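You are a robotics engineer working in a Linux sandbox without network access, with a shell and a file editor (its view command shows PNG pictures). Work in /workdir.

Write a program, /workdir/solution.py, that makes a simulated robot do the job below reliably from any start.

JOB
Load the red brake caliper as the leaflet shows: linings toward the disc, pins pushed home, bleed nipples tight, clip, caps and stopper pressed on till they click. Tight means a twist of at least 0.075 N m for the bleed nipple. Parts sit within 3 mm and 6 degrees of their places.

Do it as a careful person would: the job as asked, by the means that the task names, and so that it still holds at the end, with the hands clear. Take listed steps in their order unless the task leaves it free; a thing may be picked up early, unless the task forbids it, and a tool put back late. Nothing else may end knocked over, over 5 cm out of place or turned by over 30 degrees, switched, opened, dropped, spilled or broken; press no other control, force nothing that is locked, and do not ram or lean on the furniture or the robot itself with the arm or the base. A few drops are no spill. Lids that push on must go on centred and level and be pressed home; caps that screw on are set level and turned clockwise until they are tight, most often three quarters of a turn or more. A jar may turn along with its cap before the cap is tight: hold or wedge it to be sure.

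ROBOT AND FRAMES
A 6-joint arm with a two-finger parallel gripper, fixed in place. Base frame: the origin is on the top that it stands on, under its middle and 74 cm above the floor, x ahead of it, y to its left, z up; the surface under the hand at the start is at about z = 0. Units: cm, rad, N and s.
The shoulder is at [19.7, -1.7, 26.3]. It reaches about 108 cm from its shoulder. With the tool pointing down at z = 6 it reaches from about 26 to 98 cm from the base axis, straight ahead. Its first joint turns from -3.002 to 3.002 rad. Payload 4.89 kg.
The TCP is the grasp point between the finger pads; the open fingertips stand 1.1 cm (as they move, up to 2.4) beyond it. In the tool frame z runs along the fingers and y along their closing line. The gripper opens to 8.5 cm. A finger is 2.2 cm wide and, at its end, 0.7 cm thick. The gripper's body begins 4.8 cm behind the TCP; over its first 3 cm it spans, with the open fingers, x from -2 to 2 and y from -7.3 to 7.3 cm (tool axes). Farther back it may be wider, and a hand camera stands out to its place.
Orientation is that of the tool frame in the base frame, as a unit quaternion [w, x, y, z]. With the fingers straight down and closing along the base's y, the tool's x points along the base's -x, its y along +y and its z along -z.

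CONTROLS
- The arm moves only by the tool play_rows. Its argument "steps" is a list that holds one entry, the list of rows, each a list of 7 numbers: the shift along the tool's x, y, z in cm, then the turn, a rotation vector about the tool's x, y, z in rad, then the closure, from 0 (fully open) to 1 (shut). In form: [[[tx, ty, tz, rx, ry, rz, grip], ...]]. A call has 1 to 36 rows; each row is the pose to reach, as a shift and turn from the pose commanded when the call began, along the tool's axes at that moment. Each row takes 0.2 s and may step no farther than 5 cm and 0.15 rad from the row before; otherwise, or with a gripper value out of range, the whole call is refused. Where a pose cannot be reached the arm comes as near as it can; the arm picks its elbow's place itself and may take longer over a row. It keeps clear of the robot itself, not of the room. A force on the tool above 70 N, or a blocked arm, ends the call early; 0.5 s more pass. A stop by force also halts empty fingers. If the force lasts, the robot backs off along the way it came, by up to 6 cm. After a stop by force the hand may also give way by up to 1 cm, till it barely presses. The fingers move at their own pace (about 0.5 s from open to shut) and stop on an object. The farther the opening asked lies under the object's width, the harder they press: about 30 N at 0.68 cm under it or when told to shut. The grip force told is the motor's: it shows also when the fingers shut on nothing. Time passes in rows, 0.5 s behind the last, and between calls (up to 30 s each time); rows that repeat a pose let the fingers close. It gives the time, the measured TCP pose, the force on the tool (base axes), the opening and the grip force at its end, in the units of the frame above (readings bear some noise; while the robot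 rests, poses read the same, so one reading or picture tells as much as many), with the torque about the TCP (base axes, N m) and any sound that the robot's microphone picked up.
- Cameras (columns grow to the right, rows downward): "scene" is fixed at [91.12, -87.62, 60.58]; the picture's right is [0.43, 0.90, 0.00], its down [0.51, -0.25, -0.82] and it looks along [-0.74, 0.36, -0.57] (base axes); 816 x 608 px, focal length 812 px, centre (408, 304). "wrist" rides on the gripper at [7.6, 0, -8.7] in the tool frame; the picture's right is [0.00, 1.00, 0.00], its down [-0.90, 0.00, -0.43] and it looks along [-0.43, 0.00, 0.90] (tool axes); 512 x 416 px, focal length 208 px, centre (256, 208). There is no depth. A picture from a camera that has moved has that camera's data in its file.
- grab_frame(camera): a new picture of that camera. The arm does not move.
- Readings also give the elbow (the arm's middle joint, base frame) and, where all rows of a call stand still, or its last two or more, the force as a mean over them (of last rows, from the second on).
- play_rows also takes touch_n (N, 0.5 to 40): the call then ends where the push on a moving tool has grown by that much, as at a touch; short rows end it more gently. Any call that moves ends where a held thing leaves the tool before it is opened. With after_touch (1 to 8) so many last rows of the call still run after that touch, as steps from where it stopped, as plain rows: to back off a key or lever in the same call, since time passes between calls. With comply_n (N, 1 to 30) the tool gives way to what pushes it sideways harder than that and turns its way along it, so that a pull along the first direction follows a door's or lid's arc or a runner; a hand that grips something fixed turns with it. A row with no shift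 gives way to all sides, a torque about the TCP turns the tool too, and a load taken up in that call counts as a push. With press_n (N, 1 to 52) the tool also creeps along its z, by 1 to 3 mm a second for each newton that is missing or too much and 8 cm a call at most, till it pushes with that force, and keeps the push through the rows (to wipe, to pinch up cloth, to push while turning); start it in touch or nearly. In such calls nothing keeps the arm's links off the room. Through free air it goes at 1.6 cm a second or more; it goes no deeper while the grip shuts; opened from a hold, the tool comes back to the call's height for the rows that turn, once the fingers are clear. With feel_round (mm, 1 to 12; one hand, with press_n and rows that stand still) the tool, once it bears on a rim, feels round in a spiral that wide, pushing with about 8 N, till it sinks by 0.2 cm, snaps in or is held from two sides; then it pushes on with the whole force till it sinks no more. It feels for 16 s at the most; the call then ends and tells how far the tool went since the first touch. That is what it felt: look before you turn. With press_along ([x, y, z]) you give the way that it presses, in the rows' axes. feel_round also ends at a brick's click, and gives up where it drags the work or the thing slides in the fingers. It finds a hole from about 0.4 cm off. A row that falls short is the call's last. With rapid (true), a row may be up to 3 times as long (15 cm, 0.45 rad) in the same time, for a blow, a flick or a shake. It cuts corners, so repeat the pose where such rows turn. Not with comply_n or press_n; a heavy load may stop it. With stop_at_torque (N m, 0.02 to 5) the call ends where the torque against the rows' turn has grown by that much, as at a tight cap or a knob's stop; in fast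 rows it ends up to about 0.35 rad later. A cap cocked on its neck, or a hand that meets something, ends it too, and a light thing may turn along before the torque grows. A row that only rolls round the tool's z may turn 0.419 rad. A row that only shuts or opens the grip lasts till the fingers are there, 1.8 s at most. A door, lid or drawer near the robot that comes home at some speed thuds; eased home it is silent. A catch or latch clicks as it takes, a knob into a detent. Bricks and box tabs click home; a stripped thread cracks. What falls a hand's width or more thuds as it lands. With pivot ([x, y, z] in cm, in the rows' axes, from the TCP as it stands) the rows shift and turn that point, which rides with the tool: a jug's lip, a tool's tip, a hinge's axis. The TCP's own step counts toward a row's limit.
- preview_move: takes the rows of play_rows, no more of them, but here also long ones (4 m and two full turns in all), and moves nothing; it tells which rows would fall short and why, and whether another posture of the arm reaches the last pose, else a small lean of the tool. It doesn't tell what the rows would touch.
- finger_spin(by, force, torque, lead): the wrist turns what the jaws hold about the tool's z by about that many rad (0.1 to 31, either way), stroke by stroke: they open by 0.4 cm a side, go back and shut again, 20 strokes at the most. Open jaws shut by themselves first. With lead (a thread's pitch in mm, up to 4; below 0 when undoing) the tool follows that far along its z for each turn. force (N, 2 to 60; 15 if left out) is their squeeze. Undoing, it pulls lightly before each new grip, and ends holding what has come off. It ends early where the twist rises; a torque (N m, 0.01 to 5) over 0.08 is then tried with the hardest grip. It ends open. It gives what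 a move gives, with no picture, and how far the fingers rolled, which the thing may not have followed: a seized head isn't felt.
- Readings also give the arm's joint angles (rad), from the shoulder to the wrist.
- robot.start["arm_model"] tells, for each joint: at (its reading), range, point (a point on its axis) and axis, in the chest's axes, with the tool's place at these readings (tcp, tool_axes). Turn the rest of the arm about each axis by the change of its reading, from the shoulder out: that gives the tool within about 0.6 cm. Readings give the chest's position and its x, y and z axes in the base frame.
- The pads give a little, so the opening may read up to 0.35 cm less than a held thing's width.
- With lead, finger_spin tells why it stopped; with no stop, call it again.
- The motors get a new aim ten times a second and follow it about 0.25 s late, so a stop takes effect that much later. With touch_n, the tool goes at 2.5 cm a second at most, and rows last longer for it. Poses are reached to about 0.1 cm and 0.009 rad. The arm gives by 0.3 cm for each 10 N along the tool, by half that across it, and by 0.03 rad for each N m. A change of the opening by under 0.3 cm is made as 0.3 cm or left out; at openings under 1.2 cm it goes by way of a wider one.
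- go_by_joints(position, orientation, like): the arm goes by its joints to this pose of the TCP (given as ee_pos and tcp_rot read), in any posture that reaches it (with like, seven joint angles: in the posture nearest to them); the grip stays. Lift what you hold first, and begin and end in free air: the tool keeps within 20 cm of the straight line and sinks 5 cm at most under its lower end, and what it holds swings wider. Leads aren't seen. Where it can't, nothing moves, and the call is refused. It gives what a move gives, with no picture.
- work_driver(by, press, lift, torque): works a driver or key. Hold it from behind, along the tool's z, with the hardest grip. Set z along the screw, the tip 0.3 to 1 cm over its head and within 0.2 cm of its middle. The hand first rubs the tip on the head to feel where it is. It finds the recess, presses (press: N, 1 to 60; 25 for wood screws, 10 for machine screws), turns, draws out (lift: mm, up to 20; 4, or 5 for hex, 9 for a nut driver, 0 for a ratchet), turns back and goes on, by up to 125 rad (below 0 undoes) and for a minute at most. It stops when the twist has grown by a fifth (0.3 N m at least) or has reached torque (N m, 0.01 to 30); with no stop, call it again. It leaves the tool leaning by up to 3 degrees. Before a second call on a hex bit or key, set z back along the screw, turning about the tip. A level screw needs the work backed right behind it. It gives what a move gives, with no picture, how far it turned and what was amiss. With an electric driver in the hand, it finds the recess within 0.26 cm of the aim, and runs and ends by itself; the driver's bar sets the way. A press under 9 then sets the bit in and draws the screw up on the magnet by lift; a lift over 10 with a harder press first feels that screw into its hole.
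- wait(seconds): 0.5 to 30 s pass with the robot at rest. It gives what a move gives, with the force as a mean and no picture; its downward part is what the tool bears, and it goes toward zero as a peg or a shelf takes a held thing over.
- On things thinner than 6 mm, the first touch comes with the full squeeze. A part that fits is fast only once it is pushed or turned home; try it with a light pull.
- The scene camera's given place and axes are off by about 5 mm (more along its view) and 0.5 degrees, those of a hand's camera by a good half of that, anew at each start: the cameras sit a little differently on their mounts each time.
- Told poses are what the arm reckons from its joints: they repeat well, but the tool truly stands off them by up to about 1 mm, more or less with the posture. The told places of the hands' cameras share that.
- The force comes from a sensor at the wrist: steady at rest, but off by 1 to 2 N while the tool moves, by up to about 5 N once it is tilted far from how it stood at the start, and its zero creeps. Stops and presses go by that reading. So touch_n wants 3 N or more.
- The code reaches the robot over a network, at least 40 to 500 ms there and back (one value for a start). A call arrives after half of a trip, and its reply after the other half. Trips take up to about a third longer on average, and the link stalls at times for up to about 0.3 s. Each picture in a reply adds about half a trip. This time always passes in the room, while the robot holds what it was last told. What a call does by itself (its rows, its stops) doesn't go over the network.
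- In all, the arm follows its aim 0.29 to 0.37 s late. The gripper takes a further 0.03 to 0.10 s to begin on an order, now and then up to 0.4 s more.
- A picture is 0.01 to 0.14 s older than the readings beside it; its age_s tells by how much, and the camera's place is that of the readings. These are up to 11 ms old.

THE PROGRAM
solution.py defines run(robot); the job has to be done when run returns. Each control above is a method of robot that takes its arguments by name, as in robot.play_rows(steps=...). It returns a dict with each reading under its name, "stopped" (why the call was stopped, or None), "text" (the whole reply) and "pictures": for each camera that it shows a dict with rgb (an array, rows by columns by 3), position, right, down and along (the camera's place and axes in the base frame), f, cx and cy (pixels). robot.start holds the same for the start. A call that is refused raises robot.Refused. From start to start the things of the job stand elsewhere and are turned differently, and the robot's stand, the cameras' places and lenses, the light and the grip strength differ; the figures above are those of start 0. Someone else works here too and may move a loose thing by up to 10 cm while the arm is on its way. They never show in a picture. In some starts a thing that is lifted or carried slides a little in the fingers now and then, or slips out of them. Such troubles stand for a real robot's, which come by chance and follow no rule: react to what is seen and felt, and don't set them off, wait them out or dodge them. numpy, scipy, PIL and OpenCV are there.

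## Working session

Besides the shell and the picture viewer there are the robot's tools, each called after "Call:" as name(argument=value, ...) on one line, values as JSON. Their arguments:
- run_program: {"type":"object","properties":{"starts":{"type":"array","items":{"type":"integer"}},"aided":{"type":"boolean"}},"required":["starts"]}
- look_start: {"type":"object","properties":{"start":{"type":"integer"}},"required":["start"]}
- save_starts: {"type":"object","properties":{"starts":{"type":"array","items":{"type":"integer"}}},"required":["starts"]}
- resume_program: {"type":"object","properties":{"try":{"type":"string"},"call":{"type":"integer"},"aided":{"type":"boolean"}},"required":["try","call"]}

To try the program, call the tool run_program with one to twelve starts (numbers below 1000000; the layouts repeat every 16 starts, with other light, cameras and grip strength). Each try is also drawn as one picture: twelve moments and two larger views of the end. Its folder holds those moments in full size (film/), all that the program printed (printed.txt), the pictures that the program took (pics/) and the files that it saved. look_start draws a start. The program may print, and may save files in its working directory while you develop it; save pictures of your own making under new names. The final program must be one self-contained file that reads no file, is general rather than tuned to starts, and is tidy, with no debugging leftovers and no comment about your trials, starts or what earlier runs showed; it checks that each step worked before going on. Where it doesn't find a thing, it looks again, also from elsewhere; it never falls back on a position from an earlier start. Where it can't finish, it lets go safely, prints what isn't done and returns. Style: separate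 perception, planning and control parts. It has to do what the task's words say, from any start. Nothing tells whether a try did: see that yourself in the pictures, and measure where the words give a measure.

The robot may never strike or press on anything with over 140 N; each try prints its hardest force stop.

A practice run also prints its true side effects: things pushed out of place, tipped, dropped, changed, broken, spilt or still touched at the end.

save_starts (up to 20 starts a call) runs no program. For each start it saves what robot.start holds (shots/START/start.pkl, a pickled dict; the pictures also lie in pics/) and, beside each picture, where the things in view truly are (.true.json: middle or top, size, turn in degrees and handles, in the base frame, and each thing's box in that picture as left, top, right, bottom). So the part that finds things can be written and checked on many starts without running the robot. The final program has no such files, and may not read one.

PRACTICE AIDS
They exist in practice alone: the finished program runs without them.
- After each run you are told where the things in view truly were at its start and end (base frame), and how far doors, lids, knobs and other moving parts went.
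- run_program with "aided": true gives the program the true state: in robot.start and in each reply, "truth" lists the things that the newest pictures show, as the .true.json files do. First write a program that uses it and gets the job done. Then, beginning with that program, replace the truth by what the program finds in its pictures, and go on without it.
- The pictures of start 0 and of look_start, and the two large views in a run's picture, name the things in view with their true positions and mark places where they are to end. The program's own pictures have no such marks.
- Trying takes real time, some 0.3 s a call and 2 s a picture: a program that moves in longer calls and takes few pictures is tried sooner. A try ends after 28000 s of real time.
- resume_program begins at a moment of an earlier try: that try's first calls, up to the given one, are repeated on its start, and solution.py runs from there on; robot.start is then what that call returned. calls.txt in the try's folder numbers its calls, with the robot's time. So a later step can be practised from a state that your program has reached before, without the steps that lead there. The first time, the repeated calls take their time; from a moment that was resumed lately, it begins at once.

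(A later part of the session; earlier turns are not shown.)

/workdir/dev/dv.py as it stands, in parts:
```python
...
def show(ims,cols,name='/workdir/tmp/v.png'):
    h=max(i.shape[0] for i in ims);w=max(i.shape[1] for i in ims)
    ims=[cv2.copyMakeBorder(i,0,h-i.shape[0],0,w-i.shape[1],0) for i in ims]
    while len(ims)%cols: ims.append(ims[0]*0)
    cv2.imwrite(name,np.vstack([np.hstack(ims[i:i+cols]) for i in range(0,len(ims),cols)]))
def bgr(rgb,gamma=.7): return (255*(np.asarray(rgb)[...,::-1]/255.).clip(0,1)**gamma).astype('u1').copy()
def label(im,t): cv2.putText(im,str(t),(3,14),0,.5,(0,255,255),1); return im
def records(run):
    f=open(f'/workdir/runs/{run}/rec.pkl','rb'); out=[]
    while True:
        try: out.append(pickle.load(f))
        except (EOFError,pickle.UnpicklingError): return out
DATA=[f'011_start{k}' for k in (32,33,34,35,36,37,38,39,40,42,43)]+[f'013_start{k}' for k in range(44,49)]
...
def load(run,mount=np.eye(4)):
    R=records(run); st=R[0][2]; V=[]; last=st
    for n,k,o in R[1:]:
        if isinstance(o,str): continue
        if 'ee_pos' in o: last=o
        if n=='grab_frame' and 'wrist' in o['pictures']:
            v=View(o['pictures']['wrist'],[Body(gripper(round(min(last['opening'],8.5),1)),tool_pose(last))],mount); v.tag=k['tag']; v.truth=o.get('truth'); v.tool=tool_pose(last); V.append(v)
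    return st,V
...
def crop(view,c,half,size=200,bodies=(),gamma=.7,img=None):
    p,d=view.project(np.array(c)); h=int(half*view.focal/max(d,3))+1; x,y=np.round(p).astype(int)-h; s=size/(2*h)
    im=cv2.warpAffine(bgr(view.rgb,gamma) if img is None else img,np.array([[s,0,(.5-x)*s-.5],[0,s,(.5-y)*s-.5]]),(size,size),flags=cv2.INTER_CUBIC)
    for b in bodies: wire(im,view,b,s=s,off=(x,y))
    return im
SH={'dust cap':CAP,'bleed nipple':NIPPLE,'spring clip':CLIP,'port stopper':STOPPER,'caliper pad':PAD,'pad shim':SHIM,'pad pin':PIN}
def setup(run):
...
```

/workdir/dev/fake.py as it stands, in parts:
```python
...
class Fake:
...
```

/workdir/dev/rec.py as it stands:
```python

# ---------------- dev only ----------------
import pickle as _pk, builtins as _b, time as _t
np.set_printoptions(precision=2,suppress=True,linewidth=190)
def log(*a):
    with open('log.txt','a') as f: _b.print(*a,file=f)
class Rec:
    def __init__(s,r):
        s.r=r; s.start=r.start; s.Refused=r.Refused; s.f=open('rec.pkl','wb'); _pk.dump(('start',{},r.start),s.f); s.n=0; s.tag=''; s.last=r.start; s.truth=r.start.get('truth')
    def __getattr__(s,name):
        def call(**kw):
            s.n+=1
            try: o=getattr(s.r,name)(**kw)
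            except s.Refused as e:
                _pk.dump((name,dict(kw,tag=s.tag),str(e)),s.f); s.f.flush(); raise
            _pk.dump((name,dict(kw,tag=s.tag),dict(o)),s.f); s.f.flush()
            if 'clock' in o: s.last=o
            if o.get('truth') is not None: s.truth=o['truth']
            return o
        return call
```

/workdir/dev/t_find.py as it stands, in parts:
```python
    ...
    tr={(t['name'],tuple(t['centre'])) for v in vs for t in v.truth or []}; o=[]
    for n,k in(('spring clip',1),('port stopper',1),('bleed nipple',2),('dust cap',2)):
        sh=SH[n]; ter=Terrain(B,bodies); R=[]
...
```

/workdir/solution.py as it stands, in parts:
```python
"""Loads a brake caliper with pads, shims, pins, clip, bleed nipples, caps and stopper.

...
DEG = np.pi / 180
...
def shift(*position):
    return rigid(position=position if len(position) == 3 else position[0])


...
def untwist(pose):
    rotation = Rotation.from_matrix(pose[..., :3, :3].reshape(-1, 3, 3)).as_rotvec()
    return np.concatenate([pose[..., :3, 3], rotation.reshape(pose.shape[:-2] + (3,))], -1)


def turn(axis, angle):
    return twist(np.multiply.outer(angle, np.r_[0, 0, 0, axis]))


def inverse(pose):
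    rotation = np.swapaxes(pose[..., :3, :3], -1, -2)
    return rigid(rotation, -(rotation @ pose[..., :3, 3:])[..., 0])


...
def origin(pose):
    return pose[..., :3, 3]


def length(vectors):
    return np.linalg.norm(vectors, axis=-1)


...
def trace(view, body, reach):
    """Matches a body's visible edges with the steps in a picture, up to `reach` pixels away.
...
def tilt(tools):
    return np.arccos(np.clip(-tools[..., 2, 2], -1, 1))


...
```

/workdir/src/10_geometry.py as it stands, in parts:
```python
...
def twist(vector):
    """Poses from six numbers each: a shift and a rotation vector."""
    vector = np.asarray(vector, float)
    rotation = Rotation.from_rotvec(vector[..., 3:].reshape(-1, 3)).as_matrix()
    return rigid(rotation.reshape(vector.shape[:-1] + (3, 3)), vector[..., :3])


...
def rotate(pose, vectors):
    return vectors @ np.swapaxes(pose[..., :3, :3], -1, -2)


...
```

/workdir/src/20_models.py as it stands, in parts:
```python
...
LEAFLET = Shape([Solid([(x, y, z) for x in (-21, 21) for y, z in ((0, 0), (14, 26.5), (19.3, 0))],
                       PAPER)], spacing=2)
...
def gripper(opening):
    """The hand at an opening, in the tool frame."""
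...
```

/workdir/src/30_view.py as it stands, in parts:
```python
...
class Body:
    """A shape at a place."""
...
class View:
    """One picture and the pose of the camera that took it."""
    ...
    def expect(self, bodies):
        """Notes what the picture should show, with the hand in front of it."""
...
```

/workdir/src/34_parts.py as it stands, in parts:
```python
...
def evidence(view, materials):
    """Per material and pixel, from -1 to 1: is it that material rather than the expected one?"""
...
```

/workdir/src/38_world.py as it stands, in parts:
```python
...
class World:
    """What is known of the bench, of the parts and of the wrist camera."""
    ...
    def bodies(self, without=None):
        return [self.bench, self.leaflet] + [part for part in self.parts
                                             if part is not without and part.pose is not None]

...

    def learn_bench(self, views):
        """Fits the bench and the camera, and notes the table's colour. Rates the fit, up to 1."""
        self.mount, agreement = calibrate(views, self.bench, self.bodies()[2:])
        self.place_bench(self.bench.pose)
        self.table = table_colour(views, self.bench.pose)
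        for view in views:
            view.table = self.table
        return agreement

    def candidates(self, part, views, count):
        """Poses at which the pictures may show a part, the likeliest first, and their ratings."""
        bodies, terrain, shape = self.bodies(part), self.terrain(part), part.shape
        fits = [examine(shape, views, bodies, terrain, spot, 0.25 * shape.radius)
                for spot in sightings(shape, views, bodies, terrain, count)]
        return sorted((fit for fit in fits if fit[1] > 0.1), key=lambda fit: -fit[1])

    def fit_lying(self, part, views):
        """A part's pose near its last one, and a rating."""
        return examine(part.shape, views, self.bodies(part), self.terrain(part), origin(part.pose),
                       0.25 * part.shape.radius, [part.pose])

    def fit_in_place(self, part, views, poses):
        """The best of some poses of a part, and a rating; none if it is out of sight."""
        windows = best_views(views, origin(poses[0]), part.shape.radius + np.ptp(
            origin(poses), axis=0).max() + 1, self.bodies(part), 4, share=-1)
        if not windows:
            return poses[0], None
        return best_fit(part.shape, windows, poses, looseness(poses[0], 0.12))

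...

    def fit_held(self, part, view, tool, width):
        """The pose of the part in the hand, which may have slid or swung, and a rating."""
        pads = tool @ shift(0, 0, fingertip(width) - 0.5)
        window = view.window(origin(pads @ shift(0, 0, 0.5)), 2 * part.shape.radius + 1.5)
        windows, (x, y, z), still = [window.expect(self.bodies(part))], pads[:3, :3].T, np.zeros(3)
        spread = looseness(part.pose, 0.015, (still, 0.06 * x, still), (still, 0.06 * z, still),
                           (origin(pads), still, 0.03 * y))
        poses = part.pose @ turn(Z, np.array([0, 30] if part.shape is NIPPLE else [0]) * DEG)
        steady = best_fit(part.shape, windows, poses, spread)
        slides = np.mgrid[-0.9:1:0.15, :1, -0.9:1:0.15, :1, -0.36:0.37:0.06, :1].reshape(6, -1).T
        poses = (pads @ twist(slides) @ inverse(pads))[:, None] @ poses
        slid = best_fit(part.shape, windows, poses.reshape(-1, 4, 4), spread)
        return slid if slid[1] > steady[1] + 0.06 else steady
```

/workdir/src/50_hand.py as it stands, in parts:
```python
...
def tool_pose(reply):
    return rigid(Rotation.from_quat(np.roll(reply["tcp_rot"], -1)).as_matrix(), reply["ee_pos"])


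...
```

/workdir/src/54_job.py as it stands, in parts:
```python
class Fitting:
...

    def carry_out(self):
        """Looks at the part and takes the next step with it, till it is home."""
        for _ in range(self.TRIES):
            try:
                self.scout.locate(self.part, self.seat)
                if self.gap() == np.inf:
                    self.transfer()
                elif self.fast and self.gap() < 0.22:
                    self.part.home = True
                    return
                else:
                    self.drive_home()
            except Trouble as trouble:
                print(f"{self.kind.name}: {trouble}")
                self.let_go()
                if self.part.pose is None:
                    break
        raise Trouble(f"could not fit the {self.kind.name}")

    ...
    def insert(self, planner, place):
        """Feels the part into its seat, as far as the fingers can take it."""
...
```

```bash
cd /workdir && cat > dev/trace.py <<'E'

_NAMES={'pad':'caliper pad','shim':'pad shim','pin':'pad pin','clip':'spring clip','bleed nipple':'bleed nipple','cap':'dust cap','stopper':'port stopper'}
_R=None; _W=None; _fits=None; _TB=None
def print(*a):
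    log('!!',_R.n,*a)
def _b3(p): return origin(inverse(_W.bench.pose)@p)
def _truth(part,pose):
    c=[t for t in _R.truth or [] if t['name']==_NAMES[part.kind.name]]
    if not c or _TB is None or pose is None: return ''
    d=[origin(inverse(_TB)@shift(t['centre']))-_b3(pose) for t in c]; i=np.argmin(length(np.array(d)))
    return f'truth-est {d[i]} t{c[i].get("tilt",0)}'
def _wrap(cls,name,after):
    f=getattr(cls,name)
    def g(self,*a,**k):
        try: o=f(self,*a,**k)
        except Trouble as e:
            if cls is not Hand: log(' ',_R.n,name,'raised',e)
            raise
        after(self,o,*a,**k); return o
    setattr(cls,name,g)
def _state(w): return dict(bench=w.bench.pose,leaf=w.leaflet.pose,mount=w.mount,table=w.table,parts=[p.pose for p in w.parts])
def _fit(name):
    def after(w,o,part,views,*a):
        ids=[v.id for v in (views if isinstance(views,list) else [views])]
        _pk.dump((name,_R.n,_state(w),w.parts.index(part),ids,a,o),_fits); _fits.flush()
        if name=='candidates': log(' ',_R.n,name,part.kind.name,*['%s %.2f'%(_b3(p).round(1),r) for p,r in o[:4]]); return
        if o[0] is None: log(' ',_R.n,name,None); return
        d=untwist(inverse(part.pose)@o[0]) if part.pose is not None else np.zeros(6)
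        log(' ',_R.n,name,part.kind.name,_b3(o[0]),'z',(inverse(w.bench.pose)@o[0])[:3,2],'r=%s'%(o[1] and round(float(o[1]),2)),'moved %.2f %.0fdeg'%(length(d[:3]),length(d[3:] if part.kind.turns<3 else d[3:5])/DEG),_truth(part,o[0]))
    _wrap(World,name,after)
for _n in('candidates','fit_lying','fit_in_place','fit_held'): _fit(_n)
def _viewed(s,v): v.id=_R.n
_wrap(Scout,'view',_viewed)
def _learned(w,o,views):
    global _W,_TB
    _W=w; log('bench',origin(w.bench.pose),'agree %.2f'%o,len(views),'mount',untwist(w.mount))
    pins=[t for t in _R.start.get('truth') or [] if t['name']=='pad pin']
    if pins:
        B=turn(Z,pins[0]['yaw']*DEG); O=np.mean(np.unique([t['centre'] for t in pins],axis=0),0)-B[:3,:3]@[16.81,6.4,0]; O[2]=0; _TB=shift(O)@B
_wrap(World,'learn_bench',_learned)
def _hs(h): return '%s F%s w%.2f'%(_b3(h.pose) if _W else '',(h.force-h.unloaded).round(1),h.opening)
_wrap(Hand,'advance',lambda h,o,goal,*a:o or log('   ',_R.n,'blocked %.2f before'%length(origin(goal-h.pose)),_hs(h)))
_wrap(Hand,'press',lambda h,o,*a:log('   ',_R.n,'press',_b3(o),'clicks',h.clicks))
_wrap(Hand,'spin',lambda h,o,*a:log('   ',_R.n,'spin',o,_hs(h),h.stopped))
_wrap(Hand,'play',lambda h,o,*a,**k:(h.short and log('   ',_R.n,'SHORT',_hs(h),[v[:150] for k,v in _R.last.items() if k.startswith('out of')]),_R.last.get('heard') and log('   ',_R.n,'heard',_R.last['heard'])))
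_wrap(GripPlanner,'grasp',lambda p,g,*a:log(' ',_R.n,'grasp',g and '%s tilt %.0f w%.1f o%.1f'%(_b3(g.tool),tilt(g.tool)/DEG,g.width,g.opening),'stages' if len(p.places)>6 else ''))
_wrap(GripPlanner,'place',lambda p,o,g:log(' ',_R.n,'place',o and '%s gap %s tilt %.0f'%(_b3(o.pose),o.gap,tilt(o.pose@inverse(g.held))/DEG),'w%.2f'%_R.last['opening']))
_wrap(Fitting,'carry_out',lambda f,o:log('HOME',f.kind.name,_R.n,'t=%.0f'%_R.last['clock'],'gap %.2f'%f.gap()))
_wrap(Fitting,'poke',lambda f,o,t:log(' ',_R.n,'poke',_b3(t),f.fast))
_wrap(Scout,'survey',lambda s,o:log('surveyed',_R.n,'t=%.0f'%_R.last['clock'],'leaflet',untwist(inverse(_W.bench.pose)@_W.leaflet.pose)[[0,1,5]]))
_run=run
def run(robot):
    global _R,_fits
    _R=Rec(robot); _fits=open('fits.pkl','wb')
    try: _run(_R)
    except Exception:
        import traceback; log('CRASH',traceback.format_exc())
    log('END',_R.n,'t=%.0f'%_R.last['clock'],'cpu %.0f'%_t.process_time())
E
cat > build.sh <<'E'
#!/bin/bash
cd /workdir; if [ "$1" = final ]; then cat src/*.py > solution.py; else cat src/*.py dev/rec.py dev/trace.py $1 > solution.py; fi; python3 -m pyflakes solution.py 2>/dev/null; python3 -c "import ast;ast.parse(open('/workdir/solution.py').read())"
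E
chmod +x build.sh; ./build.sh
cat > dev/replay.py <<'E'
"""dry run: kinematic robot that answers with the nearest recorded picture (smoke test for crashes)"""
import sys,os,pickle,numpy as np
sys.path.insert(0,'/workdir/dev'); from fake import Fake
f=open(f'/workdir/runs/{sys.argv[1]}/rec.pkl','rb'); R=[]
while True:
    try: R.append(pickle.load(f))
    except EOFError: break
P=[o['pictures']['wrist'] for n,k,o in R if n=='grab_frame' and 'wrist' in o['pictures']]
from scipy.spatial.transform import Rotation
class F(Fake):
    def __init__(s): s.start=R[0][2]; s.p=np.array(s.start['ee_pos']); s.R=Rotation.from_quat(np.roll(s.start['tcp_rot'],-1)); s.t=0; s.w=None
    def play_rows(s,steps,**k):
        o=Fake.play_rows(s,steps,**k); G=g['_G'] if '_G' in g else None
        if o['opening']<.01 and G: o['opening']=G.width
        return o
    def finger_spin(s,**k): return dict(s.play_rows([[[0,0,0,0,0,0,.7]]]),stopped='rose to the torque')
    def grab_frame(s,camera):
        if camera=='scene': return {'pictures':s.start['pictures']}
        c=s.p+s.R.apply([7.6,0,-8.7]); r=s.R.apply([0,1,0])
        return {'pictures':{camera:min(P,key=lambda p:np.linalg.norm(p['position']-c)+10*np.linalg.norm(p['right']-r))}}
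os.makedirs('/workdir/tmp/f',exist_ok=True); os.chdir('/workdir/tmp/f'); open('log.txt','w')
g={}; exec(compile(open('/workdir/solution.py').read(),'solution.py','exec'),g)
g['_wrap'](g['GripPlanner'],'grasp',lambda p,o,*a:g.__setitem__('_G',o))
if len(sys.argv)>2:
    W=g['World']; ps=lambda w,part,*a:(part.pose,.5)
    W.fit_held=ps; W.fit_lying=ps; W.fit_seated=lambda w,part,v,seat:(seat,.6); W.fit_in_place=ps
g['run'](F())
E
timeout 500 python3 dev/replay.py 011_start33 x; cut -c1-200 tmp/f/log.txt | tail -70
```

```text
bench [25.81 67.12  0.01] agree 0.63 7 mount [-0.07 -0.16 -0.28 -0.   -0.   -0.01]
  31 candidates clip [ 16.4 -12.5   1. ] 0.54
  31 candidates bleed nipple [11.5 -2.6  0.8] 0.44 [27.4 -2.6  0.8] 0.33 [-11.2  -0.8   1. ] 0.16
  31 candidates bleed nipple [27.4 -2.6  0.8] 0.33 [-11.2  -0.8   1. ] 0.16
  31 candidates stopper [-10.7  -0.8   0.9] 0.56
  31 candidates cap [30.6  4.5  0.7] 0.54 [-11.6  -6.4   0.9] 0.51
  31 candidates cap [-11.6  -6.4   0.9] 0.51
surveyed 31 t=37 leaflet [-1.34 20.09 -0.11]
  37 grasp [-18.5   -4.1    7.25] tilt 0 w1.5 o2.9 
  46 place [ 0.   -1.38  5.65] gap 0.4 tilt 0 w1.50
HOME pad 63 t=80 gap 0.00
  69 grasp [-18.5    0.7    7.25] tilt 0 w1.5 o2.9 
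  79 place [-0.    1.38  5.65] gap 0.4 tilt 0 w1.50
HOME pad 95 t=125 gap 0.00
  101 grasp [-18.5    5.7    9.58] tilt 0 w0.2 o1.3 
  110 place [ 0.   -2.27  5.9 ] gap 0.1 tilt 0 w0.20
HOME shim 127 t=170 gap 0.00
  133 grasp [-18.15   9.9    9.78] tilt 0 w0.2 o1.3 
  144 place [0.   2.27 5.9 ] gap 0.1 tilt 0 w0.20
HOME shim 161 t=224 gap 0.00
  167 grasp [15.    2.15  4.3 ] tilt 0 w1.2 o2.6 
  176 place [-2.4 -0.8  7.7] gap 0.4 tilt 0 w1.20
    208 press [-2.4  -3.54  9.42] clicks 0
  209 poke [-2.4  -6.1   9.42] False
    234 press [-2.4  -3.54  9.42] clicks 0
  235 poke [-2.4  -6.1   9.42] False
    260 press [-2.4  -3.54  9.42] clicks 0
  261 poke [-2.4  -6.1   9.42] False
    286 press [-2.4  -3.54  9.42] clicks 0
  287 poke [-2.4  -6.1   9.42] False
    312 press [-2.4  -3.54  9.42] clicks 0
  313 poke [-2.4  -6.1   9.42] False
    338 press [-2.4  -3.54  9.42] clicks 0
  339 poke [-2.4  -6.1   9.42] False
    364 press [-2.4  -3.54  9.42] clicks 0
  365 poke [-2.4  -6.1   9.42] False
    390 press [-2.4  -3.54  9.42] clicks 0
  391 poke [-2.4  -6.1   9.42] False
    416 press [-2.4  -3.54  9.42] clicks 0
  417 poke [-2.4  -6.1   9.42] False
  418 carry_out raised could not fit the pin
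!! 418 Stopped: could not fit the pin
END 419 t=529 cpu 37
```

Call:
run_program(starts=[3,5,7,2], aided=true)

```text
start 3: the program ran to its end; ended at 478 s after 353 calls; force stops 0; side effects: none; picture: runs/017_start3/film.png
truly, at the start (base frame, cm): caliper pad middle [21.7, 75.5, 4.0], turned -90.0 degrees; pad shim middle [31.5, 75.5, 4.6], turned -90.0 degrees; pad pin middle [32.2, 38.4, 2.3], turned -90.0 degrees; caliper pad middle [26.5, 75.5, 4.0], turned -90.0 degrees; pad shim middle [35.7, 75.5, 4.6], turned -90.0 degrees; pad pin middle [32.2, 42.0, 2.3], turned -90.0 degrees; spring clip middle [37.9, 32.0, 1.3], turned 136.0 degrees; bleed nipple middle [37.3, 53.9, 0.7], turned -94.0 degrees; bleed nipple middle [11.4, 50.5, 0.7], turned -1.0 degrees; dust cap middle [39.6, 59.5, 0.8], turned -144.0 degrees; dust cap middle [41.3, 50.8, 0.8], turned 80.0 degrees; port stopper middle [22.6, 26.4, 0.9], turned 6.0 degrees; thick washer middle [27.6, 16.9, 2.0], turned -90.0 degrees
truly, at the end (base frame, cm): caliper pad middle [24.4, 57.0, 5.2], turned 90.0 degrees; pad shim middle [31.5, 75.5, 4.6], turned -90.0 degrees; pad pin middle [32.2, 38.4, 2.3], turned -90.0 degrees; caliper pad middle [27.2, 57.1, 5.2], turned -90.0 degrees; pad shim middle [35.7, 75.5, 4.6], turned -90.0 degrees; pad pin middle [32.2, 42.0, 2.3], turned -90.0 degrees; spring clip middle [43.9, 31.0, 0.9], turned 134.0 degrees; bleed nipple middle [37.3, 53.9, 0.7], turned -94.0 degrees; bleed nipple middle [11.4, 50.5, 0.7], turned -1.0 degrees; dust cap middle [39.6, 59.5, 0.8], turned -144.0 degrees; dust cap middle [41.3, 50.8, 0.8], turned 80.0 degrees; port stopper middle [22.6, 26.4, 0.9], turned 6.0 degrees; caliper leaflet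 middle [55.5, 62.3, 13.3], turned -93.0 degrees

start 5: the program ran to its end; ended at 258 s after 184 calls; force stops 0; side effects: none; picture: runs/017_start5/film.png
truly, at the start (base frame, cm): caliper pad middle [45.2, -68.7, 4.0], turned 135.0 degrees; pad shim middle [38.2, -75.7, 4.6], turned 135.0 degrees; pad pin middle [11.5, -49.9, 2.3], turned 135.0 degrees; caliper pad middle [41.8, -72.1, 4.0], turned 135.0 degrees; pad shim middle [35.3, -78.6, 4.6], turned 135.0 degrees; pad pin middle [14.0, -52.4, 2.3], turned 135.0 degrees; spring clip middle [35.8, -46.7, 0.9], turned 172.0 degrees; bleed nipple middle [42.7, -61.2, 0.7], turned -61.0 degrees; bleed nipple middle [32.1, -51.0, 1.3], turned 25.0 degrees; dust cap middle [20.2, -67.6, 0.8], turned 76.0 degrees; dust cap middle [9.6, -63.2, 0.8], turned -78.0 degrees; port stopper middle [3.0, -52.1, 0.8], turned -108.0 degrees; caliper leaflet middle [7.5, -80.9, 13.3], turned 136.0 degrees; base gasket middle [-6.7, -36.3, 1.9], turned 135.0 degrees; thick washer middle [-0.5, -31.5, 2.0], turned 135.0 degrees; thick washer middle [-3.0, -28.9, 2.0], turned 135.0 degrees
truly, at the end (base frame, cm): caliper pad middle [30.1, -57.6, 5.3], turned -45.0 degrees; pad shim middle [40.3, -78.0, 4.6], turned 135.0 degrees; pad pin middle [11.5, -49.9, 2.3], turned 135.0 degrees; caliper pad middle [28.2, -59.5, 5.2], turned 135.0 degrees; pad shim middle [35.3, -78.6, 4.6], turned 135.0 degrees; pad pin middle [14.0, -52.4, 2.3], turned 135.0 degrees; spring clip middle [35.8, -46.7, 0.9], turned 172.0 degrees; bleed nipple middle [42.7, -61.2, 0.7], turned -61.0 degrees; bleed nipple middle [32.1, -51.0, 1.3], turned 25.0 degrees; dust cap middle [20.2, -67.6, 0.8], turned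 76.0 degrees; dust cap middle [9.6, -63.2, 0.8], turned -78.0 degrees; port stopper middle [3.0, -52.1, 0.8], turned -108.0 degrees; caliper leaflet middle [7.5, -80.9, 13.3], turned 136.0 degrees

start 7: the program ran to its end; ended at 343 s after 192 calls; force stops 1, the hardest at 70 N; side effects: none; picture: runs/017_start7/film.png
truly, at the start (base frame, cm): caliper pad middle [45.1, -68.7, 4.0], turned 135.0 degrees; pad shim middle [38.2, -75.7, 4.6], turned 135.0 degrees; pad pin middle [11.5, -50.0, 2.3], turned 135.0 degrees; caliper pad middle [41.8, -72.1, 4.0], turned 135.0 degrees; pad shim middle [35.2, -78.6, 4.6], turned 135.0 degrees; pad pin middle [14.0, -52.4, 2.3], turned 135.0 degrees; spring clip middle [5.8, -42.7, 0.9], turned 3.0 degrees; bleed nipple middle [23.1, -49.6, 0.7], turned -78.0 degrees; bleed nipple middle [11.6, -32.2, 0.7], turned -84.0 degrees; dust cap middle [48.9, -52.1, 0.8], turned -32.0 degrees; dust cap middle [15.4, -62.4, 0.8], turned -107.0 degrees; port stopper middle [16.2, -68.4, 0.9], turned -38.0 degrees; caliper leaflet middle [13.9, -86.7, 13.3], turned 134.0 degrees; thick washer middle [-0.5, -31.5, 2.0], turned 135.0 degrees; base gasket middle [-6.7, -36.3, 1.9], turned 135.0 degrees; thick washer middle [-3.0, -28.9, 2.0], turned 135.0 degrees
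truly, at the end (base frame, cm): caliper pad middle [30.2, -57.6, 5.2], turned -45.0 degrees; pad shim middle [38.2, -75.7, 4.6], turned 135.0 degrees; pad pin middle [11.5, -50.0, 2.3], turned 135.0 degrees; caliper pad middle [28.1, -59.5, 5.2], turned 135.0 degrees; pad shim middle [35.2, -78.6, 4.6], turned 135.0 degrees; pad pin middle [14.0, -52.4, 2.3], turned 135.0 degrees; spring clip middle [5.8, -42.7, 0.9], turned 3.0 degrees; bleed nipple middle [23.1, -49.6, 0.7], turned -78.0 degrees; bleed nipple middle [11.6, -32.2, 0.7], turned -84.0 degrees; dust cap middle [48.9, -52.1, 0.8], turned -32.0 degrees; dust cap middle [15.4, -62.4, 0.8], turned -107.0 degrees; port stopper middle [16.2, -68.4, 0.9], turned -38.0 degrees; caliper leaflet middle [13.9, -86.7, 13.3], turned 134.0 degrees

start 2: the program ran to its end; ended at 289 s after 174 calls; force stops 0; side effects: none; picture: runs/017_start2/film.png
truly, at the start (base frame, cm): caliper pad middle [21.7, 85.5, 4.0], turned -90.0 degrees; pad shim middle [31.5, 85.5, 4.6], turned -90.0 degrees; pad pin middle [32.2, 48.4, 2.3], turned -90.0 degrees; caliper pad middle [26.5, 85.5, 4.0], turned -90.0 degrees; pad shim middle [35.7, 85.5, 4.6], turned -90.0 degrees; pad pin middle [32.2, 52.0, 2.3], turned -90.0 degrees; spring clip middle [36.7, 70.0, 0.9], turned 106.0 degrees; bleed nipple middle [39.1, 42.7, 0.7], turned -144.0 degrees; bleed nipple middle [40.0, 61.5, 0.7], turned 144.0 degrees; dust cap middle [34.1, 37.5, 0.8], turned 52.0 degrees; dust cap middle [11.7, 42.8, 0.8], turned -33.0 degrees; port stopper middle [17.2, 51.4, 0.9], turned 65.0 degrees
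truly, at the end (base frame, cm): caliper pad middle [24.4, 67.1, 5.3], turned 90.0 degrees; pad shim middle [31.5, 85.5, 4.6], turned -90.0 degrees; pad pin middle [32.2, 48.4, 2.3], turned -90.0 degrees; caliper pad middle [27.2, 66.9, 5.2], turned -90.0 degrees; pad shim middle [35.7, 85.5, 4.6], turned -90.0 degrees; pad pin middle [32.2, 52.0, 2.3], turned -90.0 degrees; spring clip middle [36.7, 70.0, 0.9], turned 106.0 degrees; bleed nipple middle [39.1, 42.7, 0.7], turned -144.0 degrees; bleed nipple middle [40.0, 61.5, 0.7], turned 144.0 degrees; dust cap middle [34.1, 37.5, 0.8], turned 52.0 degrees; dust cap middle [11.7, 42.8, 0.8], turned -33.0 degrees; port stopper middle [17.2, 51.4, 0.9], turned 65.0 degrees; caliper leaflet middle [54.9, 70.1, 13.3], turned -94.0 degrees; base gasket middle [35.4, 25.9, 1.9], turned -90.0 degrees; thick washer middle [27.6, 26.9, 2.0], turned -90.0 degrees; thick washer middle [27.6, 23.3, 2.0], turned -90.0 degrees
```

```bash
cd /workdir && cut -c1-190 runs/017_start7/log.txt; echo; grep -v "fit_lying\|candid" runs/017_start5/log.txt | cut -c1-170 | tail -22
```

```text
bench [ 29.08 -58.47   0.03] agree 0.64 8 mount [-0.17 -0.23 -0.18 -0.01  0.   -0.  ]
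  33 candidates clip [27.7  5.4  0.9] 0.43
  33 candidates bleed nipple [10.6 -2.   0.8] 0.36 [31.  -6.3  0.7] 0.30 [ 2.5 16.1  1. ] 0.17
  33 candidates bleed nipple [31.  -6.3  0.7] 0.30 [ 2.5 16.1  1. ] 0.17
  33 candidates stopper [ 2.2 16.1  0.9] 0.62
  33 candidates cap [ 6.9 12.5  0.7] 0.58 [ -9.4 -18.6   0.7] 0.47
  33 candidates cap [ -9.4 -18.6   0.7] 0.47
surveyed 33 t=58 leaflet [-9.26 21.13 -0.01]
  39 fit_lying pad [-19.19  -4.15   4.19] z [-0.01 -0.03  1.  ] r=0.41 moved 0.70 2deg truth-est [ 0.75  0.05 -0.19] t2
  39 grasp [-19.23  -4.25   7.38] tilt 2 w1.5 o2.9 
  42 fit_in_place pad [-19.18  -4.14   4.19] z [-0.01 -0.03  1.  ] r=0.54 moved 0.02 1deg truth-est [ 0.74  0.04 -0.19] t2
  50 fit_held pad [-18.24  -4.14   6.38] z [-0.02 -0.03  1.  ] r=0.65 moved 0.97 0deg truth-est [-0.27 -0.03  0.12] t1
  50 place [-0.   -1.38  7.45] gap 2.2 tilt 1 w1.53
  53 fit_held pad [ 0.41 -1.42 11.85] z [-0.01 -0.    1.  ] r=0.62 moved 0.55 0deg truth-est [-0.04  0.01 -0.15] t2
  53 place [-0.   -1.38  5.65] gap 0.4 tilt 0 w1.53
  55 fit_held pad [-0.02 -1.49 11.41] z [-0.  0.  1.] r=0.63 moved 0.02 0deg truth-est [ 0.03  0.   -0.11] t1
  77 fit_lying pad [-0.09 -1.36  5.41] z [-0.01  0.03  1.  ] r=0.59 moved 0.28 1deg truth-est [ 0.03 -0.06 -0.21] t2
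  77 fit_in_place pad [-0.08 -1.36  5.36] z [-0.01  0.03  1.  ] r=0.59 moved 0.32 1deg truth-est [ 0.02 -0.05 -0.16] t2
HOME pad 77 t=147 gap 0.16
  83 fit_lying pad [-18.53   0.66   4.11] z [ 0.   -0.03  1.  ] r=0.62 moved 0.08 1deg truth-est [ 0.02 -0.02 -0.11] t2
  83 grasp [-18.52   0.58   7.31] tilt 1 w1.5 o2.9 
  88 fit_in_place pad [-18.5    0.65   4.14] z [-0.   -0.03  1.  ] r=0.72 moved 0.05 0deg truth-est [-0.01 -0.01 -0.14] t2
  96 fit_held pad [-18.51   0.55   6.6 ] z [ 0.   -0.03  1.  ] r=0.66 moved 0.02 0deg truth-est [ 0.07  0.02 -0.1 ] t2
  96 place [0.   1.38 6.35] gap 1.1 tilt 0 w1.50
  98 fit_held pad [ 0.02  1.56 11.48] z [-0. -0.  1.] r=0.67 moved 0.01 0deg truth-est [ 0.07 -0.01 -0.08] t1
  114 fit_lying pad [-0.01  1.39  5.45] z [ 0.01 -0.03  1.  ] r=0.6 moved 0.87 2deg truth-est [ 0.09  0.02 -0.25] t2
  114 fit_in_place pad [0.03 1.39 5.37] z [-0.   -0.02  1.  ] r=0.62 moved 0.94 2deg truth-est [ 0.06  0.03 -0.17] t2
HOME pad 114 t=216 gap 0.12
  120 fit_lying shim [-18.52   5.68   4.7 ] z [-0.  0.  1.] r=0.04 moved 0.11 0deg truth-est [ 0.01  0.05 -0.1 ] t0
  128 candidates shim [-0.7 -0.  10.8] 0.14
  134 fit_lying shim [-3.59 -1.1   9.59] z [ 0.71  0.64 -0.31] r=-0.27 moved 3.30 54deg truth-est [-14.92   6.83  -4.99] t0
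  134 fit_in_place shim [-0.06 -2.23  5.73] z [-0.    0.02  1.  ] r=-0.12 moved 5.54 93deg truth-est [-18.45   7.96  -1.13] t0
  151 candidates shim [-17.3   3.5   5.5] 0.21
  157 fit_lying shim [-16.89   0.25   6.23] z [0.38 0.51 0.77] r=-0.36 moved 3.36 143deg truth-est [-1.62  5.47 -1.63] t0
  185 candidates shim [-18.6   5.7   4.6] 0.27
  191 fit_lying shim [-18.54   5.7    4.67] z [-0.   -0.01  1.  ] r=0.14 moved 0.05 1deg truth-est [ 0.03  0.03 -0.07] t0
!! 191 shim: cannot find it
  191 carry_out raised could not fit the shim
!! 191 Stopped: could not fit the shim
END 192 t=343 cpu 29

bench [ 29.16 -58.58   0.07] agree 0.62 8 mount [-0.16 -0.2  -0.8   0.    0.   -0.01]
surveyed 33 t=44 leaflet [-0.35 21.62  0.02]
  39 grasp [-18.5   -4.23   7.4 ] tilt 2 w1.5 o2.9 
  42 fit_in_place pad [-18.49  -4.11   4.22] z [ 0.   -0.03  1.  ] r=0.69 moved 0.03 0deg truth-est [-0.05 -0.03 -0.22] t2
  48 fit_held pad [-18.5   -4.06   6.67] z [-0.01 -0.03  1.  ] r=0.62 moved 0.02 1deg truth-est [ 0.02 -0.01 -0.17] t1
  48 place [ 0.   -1.38  5.65] gap 0.4 tilt 1 w1.51
  51 fit_held pad [ 0.01 -1.5  11.49] z [-0.01  0.    1.  ] r=0.59 moved 0.02 0deg truth-est [-0.03  0.05 -0.19] t1
  65 fit_in_place pad [-0.03 -1.36  5.31] z [-0.    0.01  1.  ] r=0.62 moved 0.37 0deg truth-est [ 0.01  0.05 -0.01] t0
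HOME pad 65 t=107 gap 0.08
  71 grasp [-18.54   0.6    7.43] tilt 2 w1.5 o2.9 
  75 fit_in_place pad [-18.52   0.67   4.23] z [-0.   -0.03  1.  ] r=0.67 moved 0.01 0deg truth-est [-0.02 -0.   -0.23] t2
  83 fit_held pad [-18.44   0.65   6.72] z [-0.01 -0.02  1.  ] r=0.67 moved 0.02 0deg truth-est [-0.03  0.09 -0.22] t1
  83 place [0.   1.38 5.65] gap 0.4 tilt 0 w1.47
  85 fit_held pad [-0.08  1.54 11.38] z [ 0.01 -0.    1.  ] r=0.61 moved 0.03 0deg truth-est [-0.01  0.05 -0.18] t1
  101 fit_in_place pad [0.03 1.41 5.36] z [-0.   -0.03  1.  ] r=0.72 moved 0.32 1deg truth-est [-0.05 -0.03 -0.16] t2
HOME pad 101 t=160 gap 0.11
  127 fit_in_place shim [ 0.   -2.28  5.69] z [-0.01  0.02  1.  ] r=-0.49 moved 9.47 86deg truth-est [-18.55   8.05  -1.09] t0
  177 fit_in_place shim [-0.03 -2.25  5.79] z [0.   0.02 1.  ] r=-0.19 moved 6.68 178deg truth-est [-18.52  12.11  -1.19] t0
!! 183 shim: cannot find it
  183 carry_out raised could not fit the shim
!! 183 Stopped: could not fit the shim
END 184 t=258 cpu 31
```

```bash
cd /workdir && cat >> dev/dv.py <<'E'
def fits(run):
    f=open(f'/workdir/runs/{run}/fits.pkl','rb'); out=[]
    while True:
        try: out.append(pickle.load(f))
        except (EOFError,pickle.UnpicklingError): return out
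class Try:
    def __init__(s,run): s.run=run; s.R=records(run); s.F=fits(run)
    def view(s,i,w):
        last=next(o for n,k,o in s.R[i::-1] if not isinstance(o,str) and 'ee_pos' in o); o=s.R[i][2]
        v=View(o['pictures']['wrist'],[Body(gripper(round(min(last['opening'],8.5),1)),tool_pose(last))],w.mount,w.table); v.truth=o.get('truth'); v.tool=tool_pose(last); return v
    def case(s,n,name=None):
        return s.open(next(f for f in s.F if f[1]>=n and name in(None,f[0])))
    def open(s,f):
        name,n,st,ip,ids,a,o=f; w=World(st['bench']); w.leaflet=Body(LEAFLET,st['leaf']); w.mount,w.table=st['mount'],st['table']
        for p,q in zip(w.parts,st['parts']): p.pose=q
        return w,w.parts[ip],[s.view(i,w) for i in ids],a,o
def evim(win,shape): return (127+127*np.max(evidence(win,[s.material for s in shape.solids]),0)).astype('u1')[...,None].repeat(3,2)
E
cat > dev/vf.py <<'E'
"""vf.py run:call[:name] ... -> crops of fits with overlay and evidence"""
from dv import *
ims=[]; T={}
for a in sys.argv[1:]:
    run,n,*name=a.split(':'); run=run if 'start' in run else sorted(glob.glob(f'/workdir/runs/*_start{run}'))[-1].split('/')[-1]
    if run not in T: T={run:Try(run)}
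    w,p,V,args,o=T[run].case(int(n),*name); pose=o[0] if o[0] is not None else p.pose; r=p.shape.radius*1.2+.6
    for v in V[:3]:
        v.expect(w.bodies(p))
        ims+=[label(crop(v,origin(pose),r,250),a[-14:]),crop(v,origin(pose),r,250,[Body(p.shape,pose)],img=evim(v,p.shape)//2+bgr(v.rgb)//2*0)]
show(ims,6)
E
cd dev; python3 vf.py 7:39 7:120 7:191 3:120; cd ..; python3 - <<'E'
import sys; sys.path.insert(0,'/workdir/dev')
import pickle
f=open('/workdir/runs/017_start7/rec.pkl','rb'); n=0; t=0
while True:
    try: name,k,o=pickle.load(f)
    except EOFError: break
    if 'clock' in o:
        if 33<n<78 or o['stopped']: print(n,len(k.get('steps',[[]])[0]),k.get('touch_n',''),round(o['clock']-t,1),o['ee_pos'],(o['stopped'] or '')[:70])
        t=o['clock']
    n+=1
E
```

```text
34 4  13.0 [34.96, -66.16, 10.25] 
36 5  2.6 [36.74, -68.13, 10.22] 
38 8  3.3 [42.1, -76.77, 10.24] 
40 1  6.4 [42.1, -76.78, 10.25] 
41 11  3.2 [45.61, -69.09, 10.68] 
43 5 5 2.7 [45.61, -69.12, 8.86] 
44 1  1.2 [45.73, -69.01, 8.93] 
45 1  1.3 [45.72, -69.11, 8.85] 
46 1  1.2 [45.61, -69.1, 8.94] 
47 11 4 3.2 [45.61, -69.1, 7.46] 
48 1  1.4 [45.61, -69.09, 7.47] 
49 7 12 2.4 [45.63, -69.05, 9.94] 
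51 22  6.1 [32.92, -59.44, 16.59] 
52 8  2.7 [29.53, -56.9, 15.14] 
54 6  2.9 [29.82, -57.14, 14.68] 
56 2  2.1 [29.84, -57.08, 13.22] 
57 1  1.2 [29.84, -57.09, 13.22] 
58 1  1.2 [29.74, -57.18, 13.21] 
59 1  1.2 [29.74, -57.19, 13.21] 
60 14 4 3.9 [29.76, -57.16, 11.1] 
61 1  1.2 [29.7, -57.15, 11.12] 
62 15 4 3.2 [29.72, -57.22, 9.82] stopped in row 11: the force on the tool changed by as much as was ask
63 2  1.5 [29.69, -57.24, 9.71] 
64 5 4 1.7 [29.73, -57.24, 9.43] stopped in row 4: the force on the tool changed by as much as was aske
65 2  1.4 [29.71, -57.22, 9.17] 
66 2 4 1.6 [29.69, -57.23, 9.12] stopped in row 2: the force on the tool changed by as much as was aske
67 2  1.4 [29.71, -57.23, 8.91] 
68 1 4 1.3 [29.74, -57.21, 8.95] 
69 1  1.4 [29.78, -57.15, 8.93] 
70 3  1.7 [29.72, -57.17, 10.31] stopped in row 3: the force on the tool passed its limit at 70 N (the 
71 1  1.9 [29.73, -57.19, 10.26] 
72 8  2.6 [37.38, -61.89, 11.85] 
74 4  2.4 [32.03, -53.12, 11.95] 
76 5  2.7 [38.46, -63.85, 11.83] Traceback (most recent call last):
  File "/workdir/dev/vf.py", line 7, in <module>
    w,p,V,args,o=T[run].case(int(n),*name); pose=o[0] if o[0] is not None else p.pose; r=p.shape.radius*1.2+.6
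                                                         ~^^^
IndexError: list index out of range
```

View /workdir/tmp/v.png

```text
The path /workdir/tmp/v.png does not exist. Please provide a valid path.
```

```bash
cd /workdir/dev; sed -i 's/w,p,V,args,o=T\[run\].case(int(n),\*name); pose/w,p,V,args,o=T[run].case(int(n),*(name or ["fit_lying"])); pose/' vf.py; python3 vf.py 7:39 7:120 7:191 3:120; cat > calls.py <<'E'
from dv import *
run=sys.argv[1]; run=run if 'start' in run else sorted(glob.glob(f'/workdir/runs/*_start{run}'))[-1].split('/')[-1]
R=records(run); B=fits(run)[0][2]['bench']; a,b=int(sys.argv[2]),int(sys.argv[3]); prev=None
np.set_printoptions(precision=2)
for n,(name,k,o) in enumerate(R):
    if isinstance(o,str): print(n,'refused',o) if a<=n<=b else 0; continue
    if 'ee_pos' not in o: continue
    P=tool_pose(o)
    if a<=n<=b:
        r=np.array(k['steps'][0]) if 'steps' in k else np.zeros((1,7))
        print(n,len(r),k.get('touch_n',''),'cmd',rotate(inverse(B)@prev,r[-1,:3]),'%.1f'%(length(r[-1,3:6])/DEG),'got',origin(inverse(B)@P)-origin(inverse(B)@prev),'%.1f'%(length(untwist(inverse(prev)@P)[3:])/DEG),'at',origin(inverse(B)@P),'F',rotate(inverse(B),np.array(o['ft_force'])).round(1),'w',o['opening'],(o['stopped'] or '')[:int(sys.argv[4]) if len(sys.argv)>4 else 45],o.get('heard',''))
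    prev=P
E
python3 calls.py 7 41 71 200 | cut -c1-300
```

```text
41 11  cmd [ 2.92 -7.97  0.44] 45.5 got [ 2.96 -7.92  0.43] 45.5 at [-19.19  -4.19  10.67] F [-0.   0.3 -0.2] w 2.92  
43 5 5 cmd [ 0.   -0.   -1.79] 0.0 got [-0.02  0.02 -1.82] 0.0 at [-19.21  -4.17   8.85] F [0.1 0.3 0.1] w 2.92  
44 1  cmd [-0.02 -0.08  0.03] 0.1 got [-0.01 -0.16  0.07] 0.0 at [-19.22  -4.34   8.92] F [ 0.3  0.1 -0.2] w 2.92  
45 1  cmd [-0.01  0.09 -0.04] 0.1 got [-0.06  0.08 -0.08] 0.5 at [-19.28  -4.26   8.84] F [-0.  -0.1 -0.2] w 2.92  
46 1  cmd [0.05 0.01 0.04] 0.4 got [0.08 0.07 0.09] 0.5 at [-19.2   -4.19   8.93] F [ 0.3  0.  -0.3] w 2.92  
47 11 4 cmd [ 0.  -0.  -1.5] 0.0 got [-0.   -0.   -1.48] 0.0 at [-19.2   -4.19   7.45] F [ 0.1 -0.4  0.3] w 2.92  
48 1  cmd [0. 0. 0.] 0.0 got [ 0.01 -0.01  0.01] 0.0 at [-19.19  -4.19   7.46] F [ 0.8 -0.6  0.4] w 1.53  
49 7 12 cmd [-0.   0.   2.5] 0.0 got [ 0.02 -0.04  2.47] 0.0 at [-19.18  -4.24   9.93] F [ 0.4  0.2 -2.5] w 1.53  
51 22  cmd [15.86  2.17  6.61] 142.8 got [15.79  2.21  6.64] 142.7 at [-3.39 -2.03 16.56] F [-0.5 -0.4 -2.4] w 1.53  
52 8  cmd [ 4.17  0.57 -1.52] 37.6 got [ 4.19  0.6  -1.45] 37.9 at [ 0.8  -1.43 15.11] F [ 0.4  0.1 -1.8] w 1.53  
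54 6  cmd [-0.38 -0.05 -0.4 ] 0.7 got [-0.38 -0.04 -0.46] 0.8 at [ 0.43 -1.46 14.65] F [-0.3  0.1 -2.3] w 1.53  
56 2  cmd [ 0.03 -0.01 -1.46] 0.4 got [ 0.03 -0.06 -1.46] 0.7 at [ 0.45 -1.52 13.19] F [ 0.3  0.1 -1.5] w 1.53  
57 1  cmd [ 0.    0.05 -0.  ] 0.3 got [-0.01  0.01  0.  ] 0.0 at [ 0.45 -1.51 13.19] F [ 0.4  0.4 -1.7] w 1.53  
58 1  cmd [ 0.01  0.04 -0.  ] 0.3 got [ 0.01  0.13 -0.01] 0.5 at [ 0.45 -1.38 13.18] F [ 0.1 -0.  -1.9] w 1.53  
59 1  cmd [ 0.  0. -0.] 0.0 got [-0.01  0.01  0.  ] 0.0 at [ 0.45 -1.37 13.18] F [ 0.2  0.1 -1.9] w 1.53  
60 14 4 cmd [-0.   0.  -2.1] 0.0 got [ 0.01 -0.04 -2.11] 0.0 at [ 0.45 -1.41 11.07] F [ 0.2 -0.2 -1.7] w 1.53  
61 1  cmd [-0.   0.1  0. ] 0.0 got [0.05 0.04 0.02] 0.2 at [ 0.5  -1.37 11.09] F [-0.5 -1.3 -2.1] w 1.53  
62 15 4 cmd [-0.  -0.  -2.2] 0.0 got [-0.06  0.04 -1.3 ] 0.2 at [ 0.44 -1.33  9.79] F [-1.  -0.1 -2.5] w 1.53 stopped in row 11: the force on the tool changed by as much as was asked; the commanded pose now lies on the row's line, as far along as the tool got 
63 2  cmd [-0.   -0.   -0.26] 0.0 got [ 0.01  0.04 -0.11] 0.3 at [ 0.44 -1.3   9.68] F [-2.5 -2.1 -0.5] w 1.53  
64 5 4 cmd [ 0.02 -0.04 -0.64] 0.2 got [-0.03 -0.03 -0.28] 0.3 at [ 0.42 -1.33  9.4 ] F [-0.8 -0.1 -2.3] w 1.53 stopped in row 4: the force on the tool changed by as much as was asked; the commanded pose now lies on the row's line, as far along as the tool got 
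65 2  cmd [-0.    0.   -0.26] 0.0 got [ 0.03 -0.   -0.26] 0.1 at [ 0.44 -1.33  9.14] F [-0.6 -0.1 -1.5] w 1.53  
66 2 4 cmd [ 0.04 -0.04 -0.25] 0.2 got [ 0.01  0.02 -0.05] 0.2 at [ 0.45 -1.31  9.09] F [-0.9  0.1 -2.2] w 1.53 stopped in row 2: the force on the tool changed by as much as was asked; the commanded pose now lies on the row's line, as far along as the tool got 
67 2  cmd [ 0.   0.  -0.2] 0.0 got [-0.01 -0.01 -0.21] 0.1 at [ 0.44 -1.32  8.88] F [-0.2  0.4 -2.1] w 1.53  
68 1 4 cmd [ 0.01 -0.07  0.  ] 0.2 got [-0.01 -0.04  0.04] 0.3 at [ 0.43 -1.36  8.92] F [-2.6  1.3 -2.6] w 1.53  
69 1  cmd [0. 0. 0.] 0.0 got [ 0.01 -0.07 -0.02] 0.2 at [ 0.44 -1.43  8.9 ] F [-2.9 -1.8 -0.7] w 2.01  
70 3  cmd [0.   0.02 2.75] 0.0 got [0.03 0.06 1.38] 0.5 at [ 0.47 -1.37 10.28] F [ 0.3  0.1 -0.3] w 1.97 stopped in row 3: the force on the tool passed its limit at 70 N (the readings are from after the stop); the commanded pose is now the measured one 
71 1  cmd [0. 0. 0.] 0.0 got [-0.02  0.01 -0.05] 0.0 at [ 0.45 -1.36 10.23] F [ 0.4  0.2 -0.4] w 8.47  
```

View /workdir/tmp/v.png

```text
The path /workdir/tmp/v.png does not exist. Please provide a valid path.
```

```bash
cd /workdir/dev; cat > t_track.py <<'E'
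from dv import *
E=[]
for run in ['017_start7','017_start5','017_start3','017_start2']+DATA[:6]:
    R=records(run); cmd=tool_pose(R[0][2]); q0=np.array(R[0][2]['joint angles']); out=[]
    for n,(name,k,o) in enumerate(R[1:]):
        if isinstance(o,str) or 'ee_pos' not in o: continue
        if o['stopped'] or name!='play_rows' or any(x.startswith('out of') for x in o): break
        r=np.array(k['steps'][0]); cmd=cmd@twist(r[-1,:6]); P=tool_pose(o)
        e=np.r_[origin(P-cmd),untwist(P@inverse(cmd))[3:]/DEG]; out.append(e)
        if run=='017_start7' and n>38: print(n+1,e)
    out=np.array(out); print(run,len(out),out.mean(0),out.std(0))
E
python3 t_track.py; python3 vf.py 7:39 7:120 7:191 3:120
```

```text
40 [ 0.044 -0.038 -0.004 -0.018 -0.078  0.004]
41 [-0.026 -0.047 -0.009  0.071 -0.093 -0.006]
43 [-0.024 -0.078 -0.036  0.071 -0.093 -0.006]
44 [ 0.028 -0.008  0.     0.161 -0.108 -0.017]
45 [ 0.07  -0.038 -0.044 -0.219 -0.051 -0.064]
46 [ 0.001 -0.057  0.001 -0.131 -0.065 -0.119]
47 [ 0.003 -0.063  0.021 -0.131 -0.065 -0.119]
48 [ 0.003 -0.053  0.031 -0.131 -0.065 -0.119]
49 [ 0.02  -0.003  0.001 -0.131 -0.065 -0.119]
51 [ 0.063 -0.036 -0.004 -0.224 -0.039 -0.24 ]
52 [ 0.032 -0.041  0.048 -0.075  0.122  0.047]
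54 [ 0.022 -0.05  -0.007  0.115 -0.108  0.209]
56 [ 0.06  -0.017 -0.005  0.024 -0.044 -0.037]
57 [ 0.095  0.003 -0.004 -0.068  0.019 -0.284]
58 [ 0.03  -0.066 -0.012 -0.16   0.083 -0.064]
59 [ 0.03  -0.076 -0.012 -0.16   0.083 -0.064]
60 [ 0.051 -0.05  -0.022 -0.16   0.083 -0.064]
61 [ 0.061  0.031 -0.002 -0.098 -0.067 -0.064]
017_start7 37 [ 0.021 -0.027 -0.005 -0.062 -0.035 -0.071] [0.034 0.029 0.032 0.107 0.095 0.117]
017_start5 108 [-0.02   0.015 -0.009  0.035  0.013 -0.066] [0.036 0.033 0.053 0.153 0.151 0.141]
017_start3 204 [ 0.02  -0.003 -0.05  -0.03   0.028  0.007] [0.033 0.03  0.043 0.141 0.14  0.144]
017_start2 105 [ 0.027 -0.001 -0.014 -0.009 -0.026  0.007] [0.031 0.027 0.03  0.133 0.115 0.157]
011_start32 43 [-0.046  0.031  0.002  0.059 -0.003  0.001] [0.03  0.023 0.03  0.138 0.124 0.135]
011_start33 44 [ 0.04   0.018 -0.011  0.001  0.059  0.026] [0.039 0.032 0.027 0.137 0.124 0.154]
011_start34 43 [ 0.02  -0.015  0.021  0.089 -0.005 -0.008] [0.023 0.028 0.03  0.129 0.139 0.121]
011_start35 44 [-0.002 -0.05   0.033 -0.073  0.005 -0.049] [0.026 0.038 0.033 0.124 0.14  0.147]
011_start36 43 [-0.042 -0.025 -0.034 -0.037  0.042  0.054] [0.034 0.028 0.029 0.126 0.141 0.163]
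011_start37 45 [ 0.022  0.033  0.006  0.048 -0.     0.002] [0.025 0.03  0.029 0.12  0.146 0.13 ]
```

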